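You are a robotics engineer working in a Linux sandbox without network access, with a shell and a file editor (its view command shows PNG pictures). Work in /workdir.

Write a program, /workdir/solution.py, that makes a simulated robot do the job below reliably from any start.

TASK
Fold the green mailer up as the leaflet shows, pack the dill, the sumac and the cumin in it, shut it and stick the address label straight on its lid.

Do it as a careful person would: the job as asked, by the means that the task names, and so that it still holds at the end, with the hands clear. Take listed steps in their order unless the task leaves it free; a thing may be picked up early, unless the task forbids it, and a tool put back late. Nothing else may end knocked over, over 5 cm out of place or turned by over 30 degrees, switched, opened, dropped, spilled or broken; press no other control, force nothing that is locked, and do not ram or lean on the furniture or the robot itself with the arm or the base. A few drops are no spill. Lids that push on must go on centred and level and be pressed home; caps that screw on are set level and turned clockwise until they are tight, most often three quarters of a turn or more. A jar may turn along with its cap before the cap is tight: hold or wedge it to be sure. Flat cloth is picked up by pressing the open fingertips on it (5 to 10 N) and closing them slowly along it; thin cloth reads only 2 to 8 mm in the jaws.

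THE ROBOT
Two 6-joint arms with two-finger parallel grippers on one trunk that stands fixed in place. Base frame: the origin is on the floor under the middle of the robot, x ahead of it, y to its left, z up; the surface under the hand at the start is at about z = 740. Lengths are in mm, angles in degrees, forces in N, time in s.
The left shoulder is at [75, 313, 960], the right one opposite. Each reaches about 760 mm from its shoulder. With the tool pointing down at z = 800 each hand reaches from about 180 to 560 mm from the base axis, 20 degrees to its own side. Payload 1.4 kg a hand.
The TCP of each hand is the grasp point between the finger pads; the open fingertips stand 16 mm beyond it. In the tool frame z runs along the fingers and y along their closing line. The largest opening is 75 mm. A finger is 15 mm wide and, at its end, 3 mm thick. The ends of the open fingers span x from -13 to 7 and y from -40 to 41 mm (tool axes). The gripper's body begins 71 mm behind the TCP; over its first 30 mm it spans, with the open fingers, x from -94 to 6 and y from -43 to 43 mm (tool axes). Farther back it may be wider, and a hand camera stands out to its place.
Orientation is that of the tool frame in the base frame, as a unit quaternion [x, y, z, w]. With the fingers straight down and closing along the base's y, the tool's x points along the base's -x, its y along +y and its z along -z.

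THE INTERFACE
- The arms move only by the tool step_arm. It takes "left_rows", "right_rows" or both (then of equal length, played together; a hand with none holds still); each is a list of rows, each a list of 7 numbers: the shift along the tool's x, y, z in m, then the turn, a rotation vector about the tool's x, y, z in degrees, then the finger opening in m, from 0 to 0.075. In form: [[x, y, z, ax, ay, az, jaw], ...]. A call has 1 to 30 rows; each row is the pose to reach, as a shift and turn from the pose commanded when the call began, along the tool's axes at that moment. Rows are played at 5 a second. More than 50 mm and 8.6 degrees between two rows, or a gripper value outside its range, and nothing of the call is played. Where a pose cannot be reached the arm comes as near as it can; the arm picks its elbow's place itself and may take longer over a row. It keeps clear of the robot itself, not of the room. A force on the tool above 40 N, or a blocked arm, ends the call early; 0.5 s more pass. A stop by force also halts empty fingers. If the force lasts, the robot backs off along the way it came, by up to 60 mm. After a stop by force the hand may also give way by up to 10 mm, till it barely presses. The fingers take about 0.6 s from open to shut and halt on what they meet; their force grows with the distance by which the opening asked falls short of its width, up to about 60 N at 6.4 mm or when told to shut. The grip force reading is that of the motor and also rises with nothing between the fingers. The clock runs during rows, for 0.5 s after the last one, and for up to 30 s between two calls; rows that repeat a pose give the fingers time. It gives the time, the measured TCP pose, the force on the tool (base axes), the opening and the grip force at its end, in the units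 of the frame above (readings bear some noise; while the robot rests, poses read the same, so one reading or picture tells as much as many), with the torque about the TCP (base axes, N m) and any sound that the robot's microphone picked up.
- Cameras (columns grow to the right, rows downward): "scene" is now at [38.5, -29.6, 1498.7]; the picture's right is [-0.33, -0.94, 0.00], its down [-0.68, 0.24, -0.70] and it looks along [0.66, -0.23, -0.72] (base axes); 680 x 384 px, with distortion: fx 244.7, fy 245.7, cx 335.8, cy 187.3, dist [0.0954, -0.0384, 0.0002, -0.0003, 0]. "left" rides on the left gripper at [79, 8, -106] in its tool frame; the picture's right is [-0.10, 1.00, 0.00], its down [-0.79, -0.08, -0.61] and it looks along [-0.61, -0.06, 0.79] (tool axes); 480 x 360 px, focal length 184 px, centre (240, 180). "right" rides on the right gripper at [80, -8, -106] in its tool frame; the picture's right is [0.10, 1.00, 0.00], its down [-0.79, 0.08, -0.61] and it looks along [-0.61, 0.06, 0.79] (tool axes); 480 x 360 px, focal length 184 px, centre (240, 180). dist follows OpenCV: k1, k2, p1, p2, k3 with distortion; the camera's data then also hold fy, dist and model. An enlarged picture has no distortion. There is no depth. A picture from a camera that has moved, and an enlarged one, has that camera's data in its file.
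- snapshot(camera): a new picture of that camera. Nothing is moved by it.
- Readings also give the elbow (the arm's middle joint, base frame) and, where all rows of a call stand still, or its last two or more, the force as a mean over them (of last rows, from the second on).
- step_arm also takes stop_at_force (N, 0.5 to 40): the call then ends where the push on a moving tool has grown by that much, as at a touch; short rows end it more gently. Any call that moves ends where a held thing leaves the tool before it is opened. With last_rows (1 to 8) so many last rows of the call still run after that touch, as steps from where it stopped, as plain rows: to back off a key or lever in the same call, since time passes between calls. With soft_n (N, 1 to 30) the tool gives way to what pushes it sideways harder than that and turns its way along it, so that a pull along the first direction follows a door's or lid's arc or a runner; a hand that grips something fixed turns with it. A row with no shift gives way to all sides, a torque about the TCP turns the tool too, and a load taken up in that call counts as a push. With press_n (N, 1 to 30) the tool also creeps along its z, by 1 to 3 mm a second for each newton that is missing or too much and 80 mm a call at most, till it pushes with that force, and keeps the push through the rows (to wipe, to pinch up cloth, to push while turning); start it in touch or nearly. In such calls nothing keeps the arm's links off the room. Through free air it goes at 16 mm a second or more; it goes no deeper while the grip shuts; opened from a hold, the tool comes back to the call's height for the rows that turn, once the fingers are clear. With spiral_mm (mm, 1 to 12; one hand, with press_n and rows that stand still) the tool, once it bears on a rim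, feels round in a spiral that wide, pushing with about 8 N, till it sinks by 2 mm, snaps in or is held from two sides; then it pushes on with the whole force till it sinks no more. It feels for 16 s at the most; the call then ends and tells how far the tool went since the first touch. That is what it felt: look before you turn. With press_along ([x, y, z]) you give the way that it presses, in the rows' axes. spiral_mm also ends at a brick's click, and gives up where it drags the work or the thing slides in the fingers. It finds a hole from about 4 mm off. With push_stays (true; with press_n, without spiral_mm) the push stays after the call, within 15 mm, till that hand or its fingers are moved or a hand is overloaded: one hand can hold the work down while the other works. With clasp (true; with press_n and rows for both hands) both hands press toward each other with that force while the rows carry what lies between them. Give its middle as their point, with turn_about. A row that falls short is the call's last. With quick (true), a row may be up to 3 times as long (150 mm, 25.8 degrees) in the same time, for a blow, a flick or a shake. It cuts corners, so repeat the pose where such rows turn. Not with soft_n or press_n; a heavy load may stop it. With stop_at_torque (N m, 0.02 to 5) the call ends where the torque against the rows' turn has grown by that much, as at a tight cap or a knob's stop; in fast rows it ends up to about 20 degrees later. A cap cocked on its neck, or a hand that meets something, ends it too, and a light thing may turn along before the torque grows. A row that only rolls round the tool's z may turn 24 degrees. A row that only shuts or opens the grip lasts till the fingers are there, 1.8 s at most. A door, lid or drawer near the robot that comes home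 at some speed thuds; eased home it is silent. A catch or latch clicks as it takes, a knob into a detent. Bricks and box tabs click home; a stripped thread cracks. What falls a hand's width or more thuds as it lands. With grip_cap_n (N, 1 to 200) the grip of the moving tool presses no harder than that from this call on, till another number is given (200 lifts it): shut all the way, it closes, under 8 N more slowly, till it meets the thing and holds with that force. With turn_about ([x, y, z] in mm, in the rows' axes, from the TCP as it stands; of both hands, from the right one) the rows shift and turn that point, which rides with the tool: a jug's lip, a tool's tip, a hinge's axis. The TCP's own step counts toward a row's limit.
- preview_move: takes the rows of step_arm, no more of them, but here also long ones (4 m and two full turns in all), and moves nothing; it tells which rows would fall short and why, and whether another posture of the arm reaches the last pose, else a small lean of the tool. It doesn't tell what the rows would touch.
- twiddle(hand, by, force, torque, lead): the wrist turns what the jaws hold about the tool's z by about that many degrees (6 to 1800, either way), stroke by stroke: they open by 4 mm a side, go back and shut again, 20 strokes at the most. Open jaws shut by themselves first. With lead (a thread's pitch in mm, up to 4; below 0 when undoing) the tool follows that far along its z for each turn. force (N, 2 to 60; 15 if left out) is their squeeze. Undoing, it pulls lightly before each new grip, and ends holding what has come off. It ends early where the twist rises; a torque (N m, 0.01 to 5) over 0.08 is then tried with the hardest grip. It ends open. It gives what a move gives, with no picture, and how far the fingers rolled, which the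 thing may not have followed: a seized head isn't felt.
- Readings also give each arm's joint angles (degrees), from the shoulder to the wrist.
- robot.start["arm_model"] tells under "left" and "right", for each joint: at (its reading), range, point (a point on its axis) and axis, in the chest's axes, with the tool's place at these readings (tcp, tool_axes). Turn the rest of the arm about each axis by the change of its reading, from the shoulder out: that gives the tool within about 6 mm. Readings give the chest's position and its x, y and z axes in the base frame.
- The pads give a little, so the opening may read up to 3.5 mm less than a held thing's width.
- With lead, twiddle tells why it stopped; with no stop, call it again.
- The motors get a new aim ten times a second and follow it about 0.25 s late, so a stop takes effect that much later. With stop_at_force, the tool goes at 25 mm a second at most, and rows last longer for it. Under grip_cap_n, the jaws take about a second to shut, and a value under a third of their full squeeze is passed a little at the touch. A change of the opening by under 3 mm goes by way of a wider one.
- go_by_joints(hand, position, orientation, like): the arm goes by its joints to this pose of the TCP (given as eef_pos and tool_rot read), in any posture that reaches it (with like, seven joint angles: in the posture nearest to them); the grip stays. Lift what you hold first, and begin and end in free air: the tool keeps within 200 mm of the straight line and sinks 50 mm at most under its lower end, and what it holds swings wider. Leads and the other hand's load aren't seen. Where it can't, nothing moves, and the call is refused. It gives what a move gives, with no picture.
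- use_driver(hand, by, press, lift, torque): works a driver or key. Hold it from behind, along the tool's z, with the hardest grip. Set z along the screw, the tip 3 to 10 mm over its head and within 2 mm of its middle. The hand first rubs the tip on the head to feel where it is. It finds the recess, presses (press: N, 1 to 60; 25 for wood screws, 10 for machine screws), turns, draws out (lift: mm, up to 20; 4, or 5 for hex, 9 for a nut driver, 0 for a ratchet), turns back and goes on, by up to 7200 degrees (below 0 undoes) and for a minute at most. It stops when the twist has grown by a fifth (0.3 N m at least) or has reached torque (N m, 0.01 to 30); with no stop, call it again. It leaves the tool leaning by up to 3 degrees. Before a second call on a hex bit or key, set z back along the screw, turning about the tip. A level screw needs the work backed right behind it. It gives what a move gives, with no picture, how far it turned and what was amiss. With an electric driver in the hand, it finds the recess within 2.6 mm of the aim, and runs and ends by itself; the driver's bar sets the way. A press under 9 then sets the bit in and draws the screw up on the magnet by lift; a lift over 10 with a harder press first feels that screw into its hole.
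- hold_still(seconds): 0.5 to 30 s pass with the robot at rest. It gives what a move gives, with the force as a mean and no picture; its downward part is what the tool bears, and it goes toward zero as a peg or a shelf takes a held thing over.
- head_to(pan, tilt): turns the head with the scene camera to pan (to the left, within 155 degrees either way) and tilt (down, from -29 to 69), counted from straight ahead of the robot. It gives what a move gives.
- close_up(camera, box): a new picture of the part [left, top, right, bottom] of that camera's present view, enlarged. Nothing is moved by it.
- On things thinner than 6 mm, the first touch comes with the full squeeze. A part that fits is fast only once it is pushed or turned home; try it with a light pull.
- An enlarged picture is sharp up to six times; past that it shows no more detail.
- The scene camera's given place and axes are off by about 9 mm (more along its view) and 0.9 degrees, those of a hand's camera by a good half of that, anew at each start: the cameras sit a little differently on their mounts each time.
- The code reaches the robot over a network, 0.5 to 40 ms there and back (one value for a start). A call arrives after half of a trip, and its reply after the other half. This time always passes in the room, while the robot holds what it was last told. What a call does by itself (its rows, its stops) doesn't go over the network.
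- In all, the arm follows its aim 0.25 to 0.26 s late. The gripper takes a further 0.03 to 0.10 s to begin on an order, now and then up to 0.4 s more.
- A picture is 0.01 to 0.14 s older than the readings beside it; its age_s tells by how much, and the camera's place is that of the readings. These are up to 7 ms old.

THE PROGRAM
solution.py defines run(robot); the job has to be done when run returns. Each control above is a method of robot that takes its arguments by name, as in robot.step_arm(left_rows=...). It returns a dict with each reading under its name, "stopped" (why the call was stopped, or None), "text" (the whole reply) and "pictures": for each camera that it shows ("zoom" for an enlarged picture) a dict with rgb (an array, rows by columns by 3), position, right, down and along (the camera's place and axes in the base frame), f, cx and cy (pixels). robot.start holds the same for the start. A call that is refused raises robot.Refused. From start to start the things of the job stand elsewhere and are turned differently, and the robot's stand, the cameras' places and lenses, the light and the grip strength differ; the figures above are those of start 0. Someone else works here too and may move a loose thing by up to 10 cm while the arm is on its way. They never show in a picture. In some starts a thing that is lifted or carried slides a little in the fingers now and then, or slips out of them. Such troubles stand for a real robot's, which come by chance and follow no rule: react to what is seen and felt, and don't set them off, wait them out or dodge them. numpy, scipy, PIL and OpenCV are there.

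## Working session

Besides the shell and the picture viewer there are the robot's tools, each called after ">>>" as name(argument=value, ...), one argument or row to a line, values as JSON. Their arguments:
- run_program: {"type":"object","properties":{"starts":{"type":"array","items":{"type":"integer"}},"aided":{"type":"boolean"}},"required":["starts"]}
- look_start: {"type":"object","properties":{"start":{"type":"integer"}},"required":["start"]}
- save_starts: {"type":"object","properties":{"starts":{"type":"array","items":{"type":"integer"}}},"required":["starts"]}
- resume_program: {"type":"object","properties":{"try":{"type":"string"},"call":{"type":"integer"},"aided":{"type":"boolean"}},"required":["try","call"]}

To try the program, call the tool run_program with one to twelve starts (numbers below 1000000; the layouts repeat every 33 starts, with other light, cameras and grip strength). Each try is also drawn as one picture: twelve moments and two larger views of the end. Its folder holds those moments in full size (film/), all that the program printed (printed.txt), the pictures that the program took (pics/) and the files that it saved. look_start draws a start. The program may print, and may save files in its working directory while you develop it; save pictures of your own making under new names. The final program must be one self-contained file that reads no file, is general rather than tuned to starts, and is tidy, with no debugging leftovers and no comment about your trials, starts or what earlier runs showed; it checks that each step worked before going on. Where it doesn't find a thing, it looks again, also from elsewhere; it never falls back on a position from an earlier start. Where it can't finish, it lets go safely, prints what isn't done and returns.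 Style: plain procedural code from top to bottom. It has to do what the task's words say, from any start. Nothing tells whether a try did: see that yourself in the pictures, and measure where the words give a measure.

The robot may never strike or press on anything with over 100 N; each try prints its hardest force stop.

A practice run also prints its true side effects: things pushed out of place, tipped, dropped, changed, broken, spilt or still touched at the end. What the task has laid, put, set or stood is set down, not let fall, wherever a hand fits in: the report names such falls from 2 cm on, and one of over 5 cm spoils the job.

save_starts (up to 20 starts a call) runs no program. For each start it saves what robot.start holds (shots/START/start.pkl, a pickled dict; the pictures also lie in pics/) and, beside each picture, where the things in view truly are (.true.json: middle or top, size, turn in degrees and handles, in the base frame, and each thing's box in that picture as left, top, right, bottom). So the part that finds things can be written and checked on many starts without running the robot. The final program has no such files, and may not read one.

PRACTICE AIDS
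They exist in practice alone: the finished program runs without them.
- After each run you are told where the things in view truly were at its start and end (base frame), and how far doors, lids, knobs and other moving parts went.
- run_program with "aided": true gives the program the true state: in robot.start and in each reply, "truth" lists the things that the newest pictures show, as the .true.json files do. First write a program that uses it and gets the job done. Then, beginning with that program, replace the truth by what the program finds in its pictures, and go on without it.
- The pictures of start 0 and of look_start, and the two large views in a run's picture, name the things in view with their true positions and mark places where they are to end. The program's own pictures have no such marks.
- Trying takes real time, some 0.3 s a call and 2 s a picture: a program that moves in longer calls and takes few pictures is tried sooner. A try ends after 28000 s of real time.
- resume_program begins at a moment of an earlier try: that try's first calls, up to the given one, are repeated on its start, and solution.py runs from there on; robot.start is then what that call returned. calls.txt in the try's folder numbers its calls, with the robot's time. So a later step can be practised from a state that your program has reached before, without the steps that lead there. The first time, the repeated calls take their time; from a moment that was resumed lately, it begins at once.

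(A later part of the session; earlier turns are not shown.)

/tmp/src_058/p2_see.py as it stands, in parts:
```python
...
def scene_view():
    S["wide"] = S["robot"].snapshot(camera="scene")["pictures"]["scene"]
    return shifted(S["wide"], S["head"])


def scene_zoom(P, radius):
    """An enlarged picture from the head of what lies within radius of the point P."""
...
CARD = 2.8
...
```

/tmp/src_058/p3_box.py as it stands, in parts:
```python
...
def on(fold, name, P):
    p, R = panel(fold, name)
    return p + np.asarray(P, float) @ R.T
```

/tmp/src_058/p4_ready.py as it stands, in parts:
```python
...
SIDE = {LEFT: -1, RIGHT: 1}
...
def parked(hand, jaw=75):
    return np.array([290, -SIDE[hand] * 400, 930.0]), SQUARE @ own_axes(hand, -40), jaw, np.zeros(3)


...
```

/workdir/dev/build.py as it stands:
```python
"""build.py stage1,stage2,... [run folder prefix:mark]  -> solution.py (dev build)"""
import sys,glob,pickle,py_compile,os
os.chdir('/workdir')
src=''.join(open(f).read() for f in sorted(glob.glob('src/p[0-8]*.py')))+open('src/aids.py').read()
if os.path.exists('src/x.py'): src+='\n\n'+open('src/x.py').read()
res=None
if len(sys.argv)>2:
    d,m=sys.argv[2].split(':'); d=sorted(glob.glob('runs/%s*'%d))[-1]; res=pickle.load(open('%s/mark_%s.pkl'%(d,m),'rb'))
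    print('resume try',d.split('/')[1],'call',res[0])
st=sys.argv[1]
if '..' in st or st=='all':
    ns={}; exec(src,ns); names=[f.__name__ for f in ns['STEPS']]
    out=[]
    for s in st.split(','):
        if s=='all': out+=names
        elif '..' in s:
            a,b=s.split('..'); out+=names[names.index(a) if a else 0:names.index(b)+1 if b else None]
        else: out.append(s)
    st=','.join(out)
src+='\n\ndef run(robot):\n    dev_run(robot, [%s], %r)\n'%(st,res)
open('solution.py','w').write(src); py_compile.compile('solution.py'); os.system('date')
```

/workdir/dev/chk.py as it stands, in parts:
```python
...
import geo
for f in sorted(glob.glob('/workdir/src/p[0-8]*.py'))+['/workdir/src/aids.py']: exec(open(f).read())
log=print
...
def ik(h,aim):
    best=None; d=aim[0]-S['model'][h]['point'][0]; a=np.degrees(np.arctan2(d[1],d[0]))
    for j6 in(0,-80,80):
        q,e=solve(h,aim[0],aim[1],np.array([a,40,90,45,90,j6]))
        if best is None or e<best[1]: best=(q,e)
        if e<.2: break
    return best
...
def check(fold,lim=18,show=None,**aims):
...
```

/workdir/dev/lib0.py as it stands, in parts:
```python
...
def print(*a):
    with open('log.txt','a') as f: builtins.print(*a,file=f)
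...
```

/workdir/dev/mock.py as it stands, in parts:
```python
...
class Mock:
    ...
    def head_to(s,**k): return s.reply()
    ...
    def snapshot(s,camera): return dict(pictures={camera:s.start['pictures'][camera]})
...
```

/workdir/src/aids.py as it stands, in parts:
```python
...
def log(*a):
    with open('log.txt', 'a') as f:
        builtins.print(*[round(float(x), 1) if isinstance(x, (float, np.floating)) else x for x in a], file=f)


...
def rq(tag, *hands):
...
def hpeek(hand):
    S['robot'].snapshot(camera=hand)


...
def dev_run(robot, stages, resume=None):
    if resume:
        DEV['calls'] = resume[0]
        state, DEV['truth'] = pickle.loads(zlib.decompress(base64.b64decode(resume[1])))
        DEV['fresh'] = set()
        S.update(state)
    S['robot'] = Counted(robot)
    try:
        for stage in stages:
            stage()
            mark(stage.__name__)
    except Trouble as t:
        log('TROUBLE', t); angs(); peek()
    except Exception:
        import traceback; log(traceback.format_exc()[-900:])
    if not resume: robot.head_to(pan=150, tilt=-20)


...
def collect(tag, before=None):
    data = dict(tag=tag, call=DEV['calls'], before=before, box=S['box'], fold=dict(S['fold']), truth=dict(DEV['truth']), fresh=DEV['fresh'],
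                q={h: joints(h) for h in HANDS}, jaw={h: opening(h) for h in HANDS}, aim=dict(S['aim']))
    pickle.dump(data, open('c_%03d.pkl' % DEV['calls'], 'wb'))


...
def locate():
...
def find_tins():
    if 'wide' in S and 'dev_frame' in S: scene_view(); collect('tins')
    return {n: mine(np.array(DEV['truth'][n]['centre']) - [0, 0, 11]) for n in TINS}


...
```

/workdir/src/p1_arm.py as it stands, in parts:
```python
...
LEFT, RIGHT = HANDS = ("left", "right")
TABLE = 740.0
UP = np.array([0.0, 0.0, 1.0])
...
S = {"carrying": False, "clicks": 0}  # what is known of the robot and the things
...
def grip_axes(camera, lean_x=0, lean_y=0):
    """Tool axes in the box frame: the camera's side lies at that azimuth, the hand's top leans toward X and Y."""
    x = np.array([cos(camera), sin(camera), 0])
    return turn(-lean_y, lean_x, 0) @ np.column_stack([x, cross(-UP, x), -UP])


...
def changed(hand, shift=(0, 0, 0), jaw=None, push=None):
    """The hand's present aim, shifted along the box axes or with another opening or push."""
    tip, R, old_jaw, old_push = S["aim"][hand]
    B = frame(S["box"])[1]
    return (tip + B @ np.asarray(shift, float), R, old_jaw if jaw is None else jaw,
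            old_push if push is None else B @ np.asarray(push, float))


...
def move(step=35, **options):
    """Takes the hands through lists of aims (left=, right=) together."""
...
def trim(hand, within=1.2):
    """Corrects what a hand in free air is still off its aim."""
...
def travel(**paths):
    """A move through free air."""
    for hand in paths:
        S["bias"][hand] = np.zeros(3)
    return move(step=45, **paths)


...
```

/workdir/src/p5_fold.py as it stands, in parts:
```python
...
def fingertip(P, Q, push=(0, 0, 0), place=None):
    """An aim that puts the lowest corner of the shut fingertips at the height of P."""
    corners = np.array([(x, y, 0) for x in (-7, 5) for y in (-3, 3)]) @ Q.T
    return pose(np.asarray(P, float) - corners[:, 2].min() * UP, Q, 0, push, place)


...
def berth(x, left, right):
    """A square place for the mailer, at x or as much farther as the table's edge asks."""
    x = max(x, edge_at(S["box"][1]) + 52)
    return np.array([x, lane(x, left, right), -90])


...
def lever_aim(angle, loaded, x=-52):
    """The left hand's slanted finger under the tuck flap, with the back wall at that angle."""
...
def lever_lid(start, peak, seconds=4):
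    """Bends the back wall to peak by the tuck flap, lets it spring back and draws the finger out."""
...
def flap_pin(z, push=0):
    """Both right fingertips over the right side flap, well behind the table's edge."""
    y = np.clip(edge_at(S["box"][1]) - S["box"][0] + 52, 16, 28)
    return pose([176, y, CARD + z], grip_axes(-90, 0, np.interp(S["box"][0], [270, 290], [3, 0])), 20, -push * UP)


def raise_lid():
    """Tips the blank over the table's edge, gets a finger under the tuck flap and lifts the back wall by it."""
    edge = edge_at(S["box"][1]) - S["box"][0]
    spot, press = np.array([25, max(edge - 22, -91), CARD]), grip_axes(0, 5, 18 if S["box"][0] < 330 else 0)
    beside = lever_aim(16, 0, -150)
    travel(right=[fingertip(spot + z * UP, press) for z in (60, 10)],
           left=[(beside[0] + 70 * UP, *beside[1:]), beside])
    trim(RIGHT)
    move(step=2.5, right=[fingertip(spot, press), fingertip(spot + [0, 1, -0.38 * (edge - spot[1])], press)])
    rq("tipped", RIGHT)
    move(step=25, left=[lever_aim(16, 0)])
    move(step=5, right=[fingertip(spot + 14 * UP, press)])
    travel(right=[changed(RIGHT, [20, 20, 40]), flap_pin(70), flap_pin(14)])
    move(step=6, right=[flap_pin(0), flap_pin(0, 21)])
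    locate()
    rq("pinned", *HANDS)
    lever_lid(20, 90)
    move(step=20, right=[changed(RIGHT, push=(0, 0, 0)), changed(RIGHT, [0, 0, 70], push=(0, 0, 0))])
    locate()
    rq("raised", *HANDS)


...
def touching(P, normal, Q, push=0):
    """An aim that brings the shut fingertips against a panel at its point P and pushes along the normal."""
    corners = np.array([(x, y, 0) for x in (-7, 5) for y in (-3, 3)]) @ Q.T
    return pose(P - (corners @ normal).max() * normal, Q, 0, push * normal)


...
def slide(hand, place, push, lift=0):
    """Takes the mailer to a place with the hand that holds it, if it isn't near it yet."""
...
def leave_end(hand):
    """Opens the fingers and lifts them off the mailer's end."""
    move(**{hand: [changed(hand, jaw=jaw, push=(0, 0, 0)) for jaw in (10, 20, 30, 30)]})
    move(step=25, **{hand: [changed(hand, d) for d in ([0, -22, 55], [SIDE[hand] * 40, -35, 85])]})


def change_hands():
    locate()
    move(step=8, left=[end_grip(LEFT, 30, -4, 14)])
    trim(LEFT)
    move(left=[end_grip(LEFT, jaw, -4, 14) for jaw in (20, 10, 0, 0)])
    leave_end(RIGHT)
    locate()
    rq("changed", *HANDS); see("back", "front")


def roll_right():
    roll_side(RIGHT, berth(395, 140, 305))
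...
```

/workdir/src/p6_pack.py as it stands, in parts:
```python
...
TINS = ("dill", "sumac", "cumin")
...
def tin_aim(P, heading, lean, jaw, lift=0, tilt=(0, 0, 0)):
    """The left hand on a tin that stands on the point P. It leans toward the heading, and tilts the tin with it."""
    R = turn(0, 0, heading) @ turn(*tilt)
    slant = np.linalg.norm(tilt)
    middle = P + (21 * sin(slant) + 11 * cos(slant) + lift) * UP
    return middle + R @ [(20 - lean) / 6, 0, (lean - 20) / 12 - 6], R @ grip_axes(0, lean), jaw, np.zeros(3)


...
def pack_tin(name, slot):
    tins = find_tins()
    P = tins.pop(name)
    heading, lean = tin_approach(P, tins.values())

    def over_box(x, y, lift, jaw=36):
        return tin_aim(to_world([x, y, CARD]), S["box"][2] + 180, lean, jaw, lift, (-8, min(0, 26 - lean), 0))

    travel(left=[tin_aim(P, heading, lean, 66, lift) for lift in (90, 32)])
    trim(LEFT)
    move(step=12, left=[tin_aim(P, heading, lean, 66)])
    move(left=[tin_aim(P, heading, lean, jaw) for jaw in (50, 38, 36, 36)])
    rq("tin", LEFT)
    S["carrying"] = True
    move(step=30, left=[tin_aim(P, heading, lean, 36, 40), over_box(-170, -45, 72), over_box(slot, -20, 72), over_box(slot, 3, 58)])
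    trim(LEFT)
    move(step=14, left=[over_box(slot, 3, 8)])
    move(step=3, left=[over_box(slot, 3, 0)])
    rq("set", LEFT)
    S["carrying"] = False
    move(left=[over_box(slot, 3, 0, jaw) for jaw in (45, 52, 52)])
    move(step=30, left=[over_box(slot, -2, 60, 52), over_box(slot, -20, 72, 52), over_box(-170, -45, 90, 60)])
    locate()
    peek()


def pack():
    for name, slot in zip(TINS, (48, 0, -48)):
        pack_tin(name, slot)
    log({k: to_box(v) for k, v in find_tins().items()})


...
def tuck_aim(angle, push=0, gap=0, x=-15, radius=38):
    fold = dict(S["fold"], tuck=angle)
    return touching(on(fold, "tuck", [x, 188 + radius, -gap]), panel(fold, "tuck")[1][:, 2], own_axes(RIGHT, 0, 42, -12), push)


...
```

View /tmp/b.png

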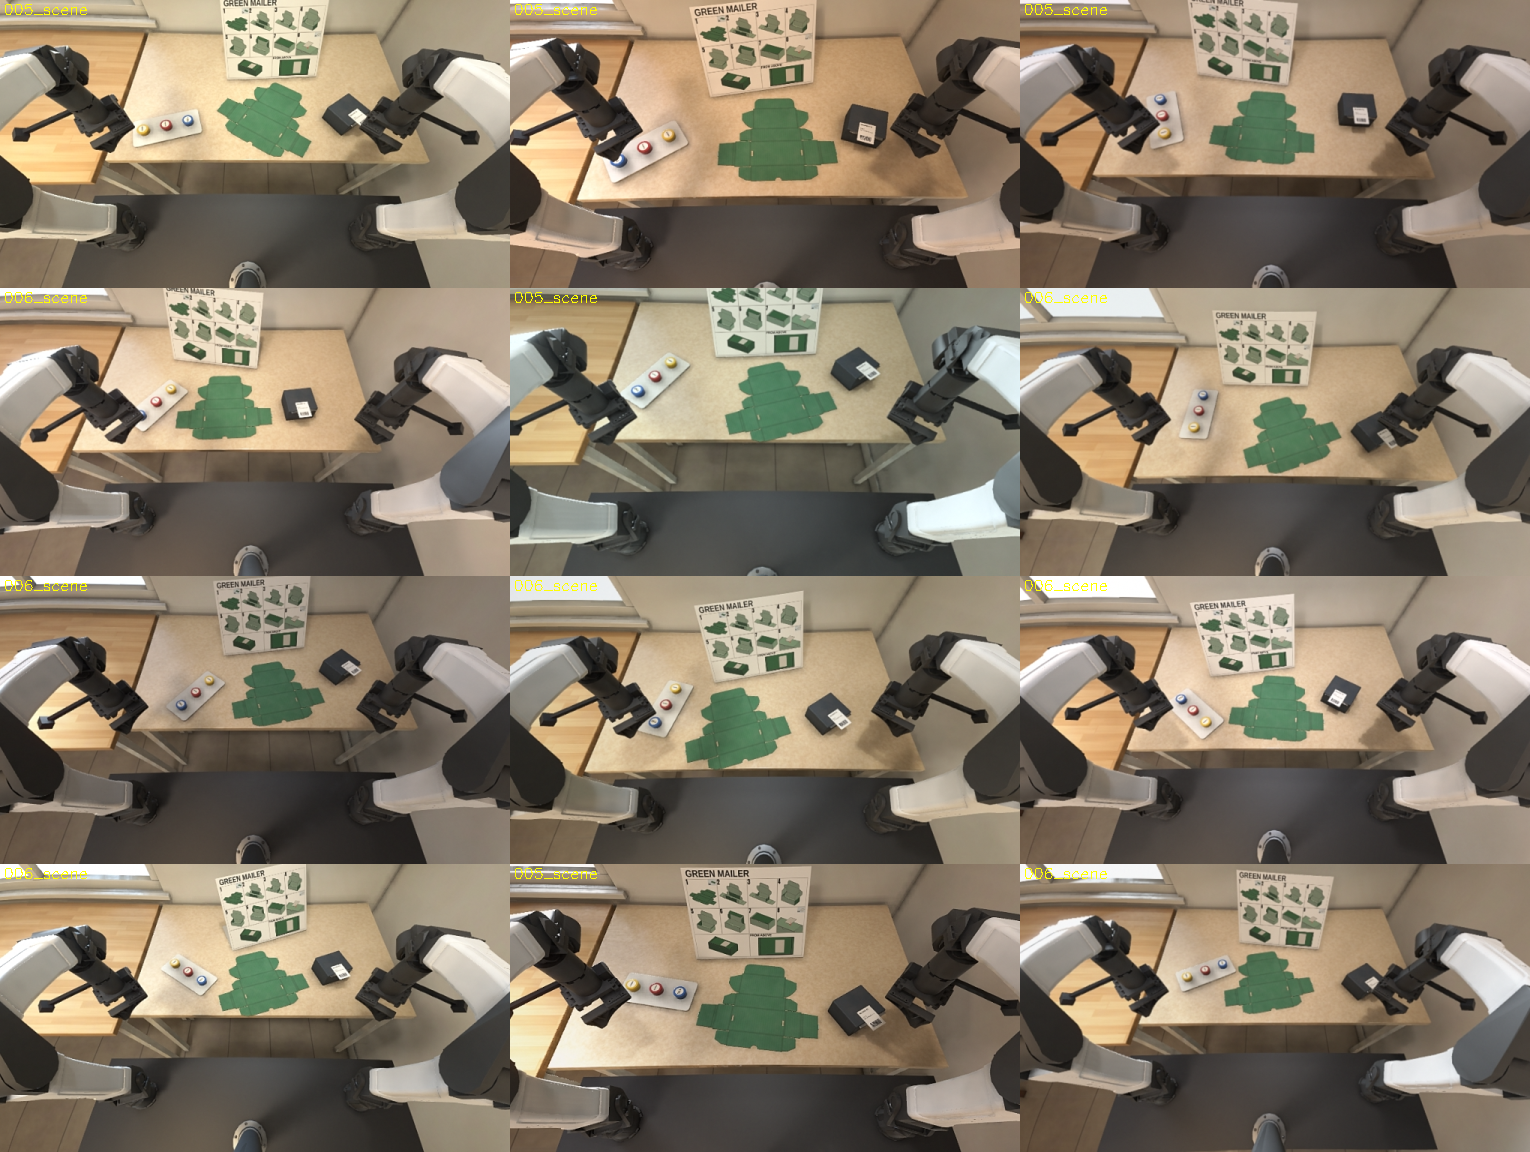

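```bash
cd /workdir && python3 - <<'E'
import re
def sub(f,a,b,n=1):
    s=open(f).read(); assert s.count(a)>=1,(f,a); open(f,'w').write(s.replace(a,b) if n==0 else s.replace(a,b,n))
f='src/p5_fold.py'
sub(f,'''    travel(right=[changed(RIGHT, [20, 20, 40]), flap_pin(70), flap_pin(14)])
    move(step=6, right=[flap_pin(0), flap_pin(0, 21)])
    locate()
    rq("pinned", *HANDS)
    lever_lid(20, 90)
    move(step=20, right=[changed(RIGHT, push=(0, 0, 0)), changed(RIGHT, [0, 0, 70], push=(0, 0, 0))])
''','''    spot = np.array([80, max(edge + 40, -22), CARD])
    pin = grip_axes(0, 41, -np.interp(S["box"][0], [275, 340], [3, 12]) - 0.35 * (spot[1] + 22))
    move(right=[fingertip(spot + z * UP, pin) for z in (55, 25)])
    move(step=5, right=[fingertip(spot, pin), fingertip(spot, pin, -21 * UP)])
    locate()
    rq("pinned", *HANDS)
    lever_lid(20, 90)
    move(step=20, right=[fingertip(spot + d, pin) for d in ([0, 0, 0], [20, -10, 60], [110, -20, 110])])
''')
sub(f,'''    leave_end(RIGHT)
    slide(LEFT, berth(400, 140, 150), 0)
    leave_end(LEFT)
    travel(left=[parked(LEFT)], right=[parked(RIGHT)])
''','''    leave_end(RIGHT)
    travel(right=[parked(RIGHT)])
    slide(LEFT, berth(400, 140, 150), 0)
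    leave_end(LEFT)
    travel(left=[parked(LEFT)])
''')
sub('src/p4_ready.py','np.array([290, -SIDE[hand] * 400, 930.0])','np.array([230, -SIDE[hand] * 460, 965.0])')
f='src/p6_pack.py'
sub(f,'''    return touching(on(fold, "tuck", [x, 188 + radius, -gap]), panel''','''    flex = np.interp(angle, [0, 12, 55, 85], [0, 8, 7, 0])
    return touching(on(fold, "tuck", [x, 188 + radius, -gap]) - [0, flex, 0], panel''')
sub(f,'''    travel(left=[tin_aim(P, heading, lean, 66, lift) for lift in (90, 32)])
    trim(LEFT)
''','''    travel(left=[tin_aim(P, heading, lean, 66, lift) for lift in (90, 32)])
    trim(LEFT)
    hpeek(LEFT); collect("over tin")
    if np.linalg.norm(find_tins()[name] - P) > 5:
        log("tin moved")
        travel(left=[tin_aim(P, heading, lean, 66, 90)])
        return pack_tin(name, slot)
''')
sub(f,'''    for name, slot in zip(TINS, (48, 0, -48)):
        pack_tin(name, slot)
''','''    scene_view(); scene_zoom(np.array([520, 370, TABLE]), 260); collect("board")
    for name, slot in zip(TINS, (48, 0, -48)):
        pack_tin(name, slot)
''')
sub('src/aids.py',"    if not resume: robot.head_to(pan=150, tilt=-20)\n","")
sub('src/aids.py',"    if 'wide' in S and 'dev_frame' in S: scene_view(); collect('tins')\n","    if 'wide' in S and 'dev_frame' in S and S['aim'][LEFT][0][0] < 250: scene_view(); scene_zoom(np.array([520, 370, TABLE]), 260); collect('tins')\n")
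sub('src/aids.py',"    S['robot'].snapshot(camera=hand)","    S['robot'].snapshot(camera=hand)")
E
cat > /tmp/t.py <<'E'
exec(open('/workdir/dev/chk.py').read())
for bx,edge in((266,-68),(300,-68),(345,-68),(345,-45),(345,-25),(365,-25),(386,-25)):
    S['box']=np.array([bx,15,-90.])
    spot=np.array([80,max(edge+40,-22),CARD]); pin=grip_axes(0,41,-np.interp(bx,[275,340],[3,12])-0.35*(spot[1]+22))
    print(bx,edge,check({'back':82,'lid':8},left=lever_aim(90,1),right=fingertip(spot,pin)))
print(check({},left=parked(LEFT),right=parked(RIGHT)), ik(LEFT,parked(LEFT)))
E
python3 /tmp/t.py; python3 dev/build.py all && python3 dev/mock2.py 7 13 2>&1 | grep -v -E "^  --|wrist wrist|turn_for_label card|lay_label card|lower_lid card" | tail -20
```

```text
266 -68 Ltipm-tuck -16, Lfinm-tuck -4, Rtipp-base -0, Rtipp-table 3, Rtipp-row 7, Ltipp-lid 10
300 -68 Ltipm-tuck -16, Lfinm-tuck -4, Rtipp-base 0, Rtipp-table 3, Rtipp-row 7, Ltipp-lid 10
345 -68 Ltipm-tuck -16, Lfinm-tuck -4, Rtipp-base 0, Rtipp-table 3, Rtipp-row 7, Ltipp-lid 10
345 -45 Ltipm-tuck -16, Lfinm-tuck -4, Rtipp-base 0, Rtipp-table 3, Rtipp-row 7, Ltipp-lid 10, Rfinp-row 18, Rfinp-base 18
345 -25 Ltipm-tuck -16, Lfinm-tuck -4, Rtipp-base 0, Rtipp-table 3, Rtipp-row 7, Ltipp-lid 10, Rfinp-row 16, Rfinp-base 17, Rcam-riw 18, Rcam-table 18
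365 -25 Ltipm-tuck -16, Lfinm-tuck -4, Rtipp-base 0, Rtipp-table 3, Rtipp-row 7, Ltipp-lid 10, Rfinp-row 16, Rfinp-base 17, Rcam-riw 18, Rcam-table 18
386 -25 Ltipm-tuck -16, Lfinm-tuck -4, Rtipp-base 0, Rtipp-table 3, Rtipp-row 7, Ltipp-lid 10, Rfinp-row 16, Rfinp-base 17, Rcam-riw 18, Rcam-table 18
 (array([-32.5,  -8.1, 111.7,  76.2,  90. , -82.5]), np.float64(0.0002397953762139903))
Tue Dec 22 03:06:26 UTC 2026
START 7
box [372.   0. -90.] call 61 crease_back OBST 0 finm feeder row 7/8
call 65 crease_back OBST 2 finm feeder row 0/13
call 85 right_ears OBST 8 body feeder row 17/19
call 86 right_ears OBST 8 body feeder row 3/17
box [380.  32. -90.] box [395.  75. -90.] call 180 right_wing OBST 6 cam feeder row 3/7
calls 251 clock 589
START 13
call 35 raise_lid hands (3.7, 'Rcam', 'table') row 9
call 36 raise_lid hands (3.7, 'Rcam', 'table') row 0
call 37 raise_lid hands (3.7, 'Rcam', 'table') row 0
call 38 raise_lid hands (4.3, 'Rcam', 'table') row 0
calls 248 clock 584
```

```bash
cd /workdir && python3 - <<'E'
s=open('src/p5_fold.py').read()
s=s.replace('pin = grip_axes(0, 41, -np.interp(S["box"][0], [275, 340], [3, 12]) - 0.35 * (spot[1] + 22))','pin = grip_axes(0, np.interp(spot[1], [-22, 15], [41, 34]), -np.interp(S["box"][0], [275, 340], [3, 12]) - 0.35 * (spot[1] + 22))')
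open('src/p5_fold.py','w').write(s)
E
sed -i 's/grip_axes(0,41,/grip_axes(0,np.interp(spot[1],[-22,15],[41,34]),/' /tmp/t.py; python3 /tmp/t.py | cut -c60-; python3 dev/build.py all
```

```text
-table 3, Rtipp-row 7, Ltipp-lid 10
table 3, Rtipp-row 7, Ltipp-lid 10
table 3, Rtipp-row 7, Ltipp-lid 10
-table 3, Rtipp-row 7, Ltipp-lid 10
-table 3, Rtipp-row 7, Ltipp-lid 10
-table 3, Rtipp-row 7, Ltipp-lid 10
-table 3, Rtipp-row 7, Ltipp-lid 10
at64(0.0002397953762139903))
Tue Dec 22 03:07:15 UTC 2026
```

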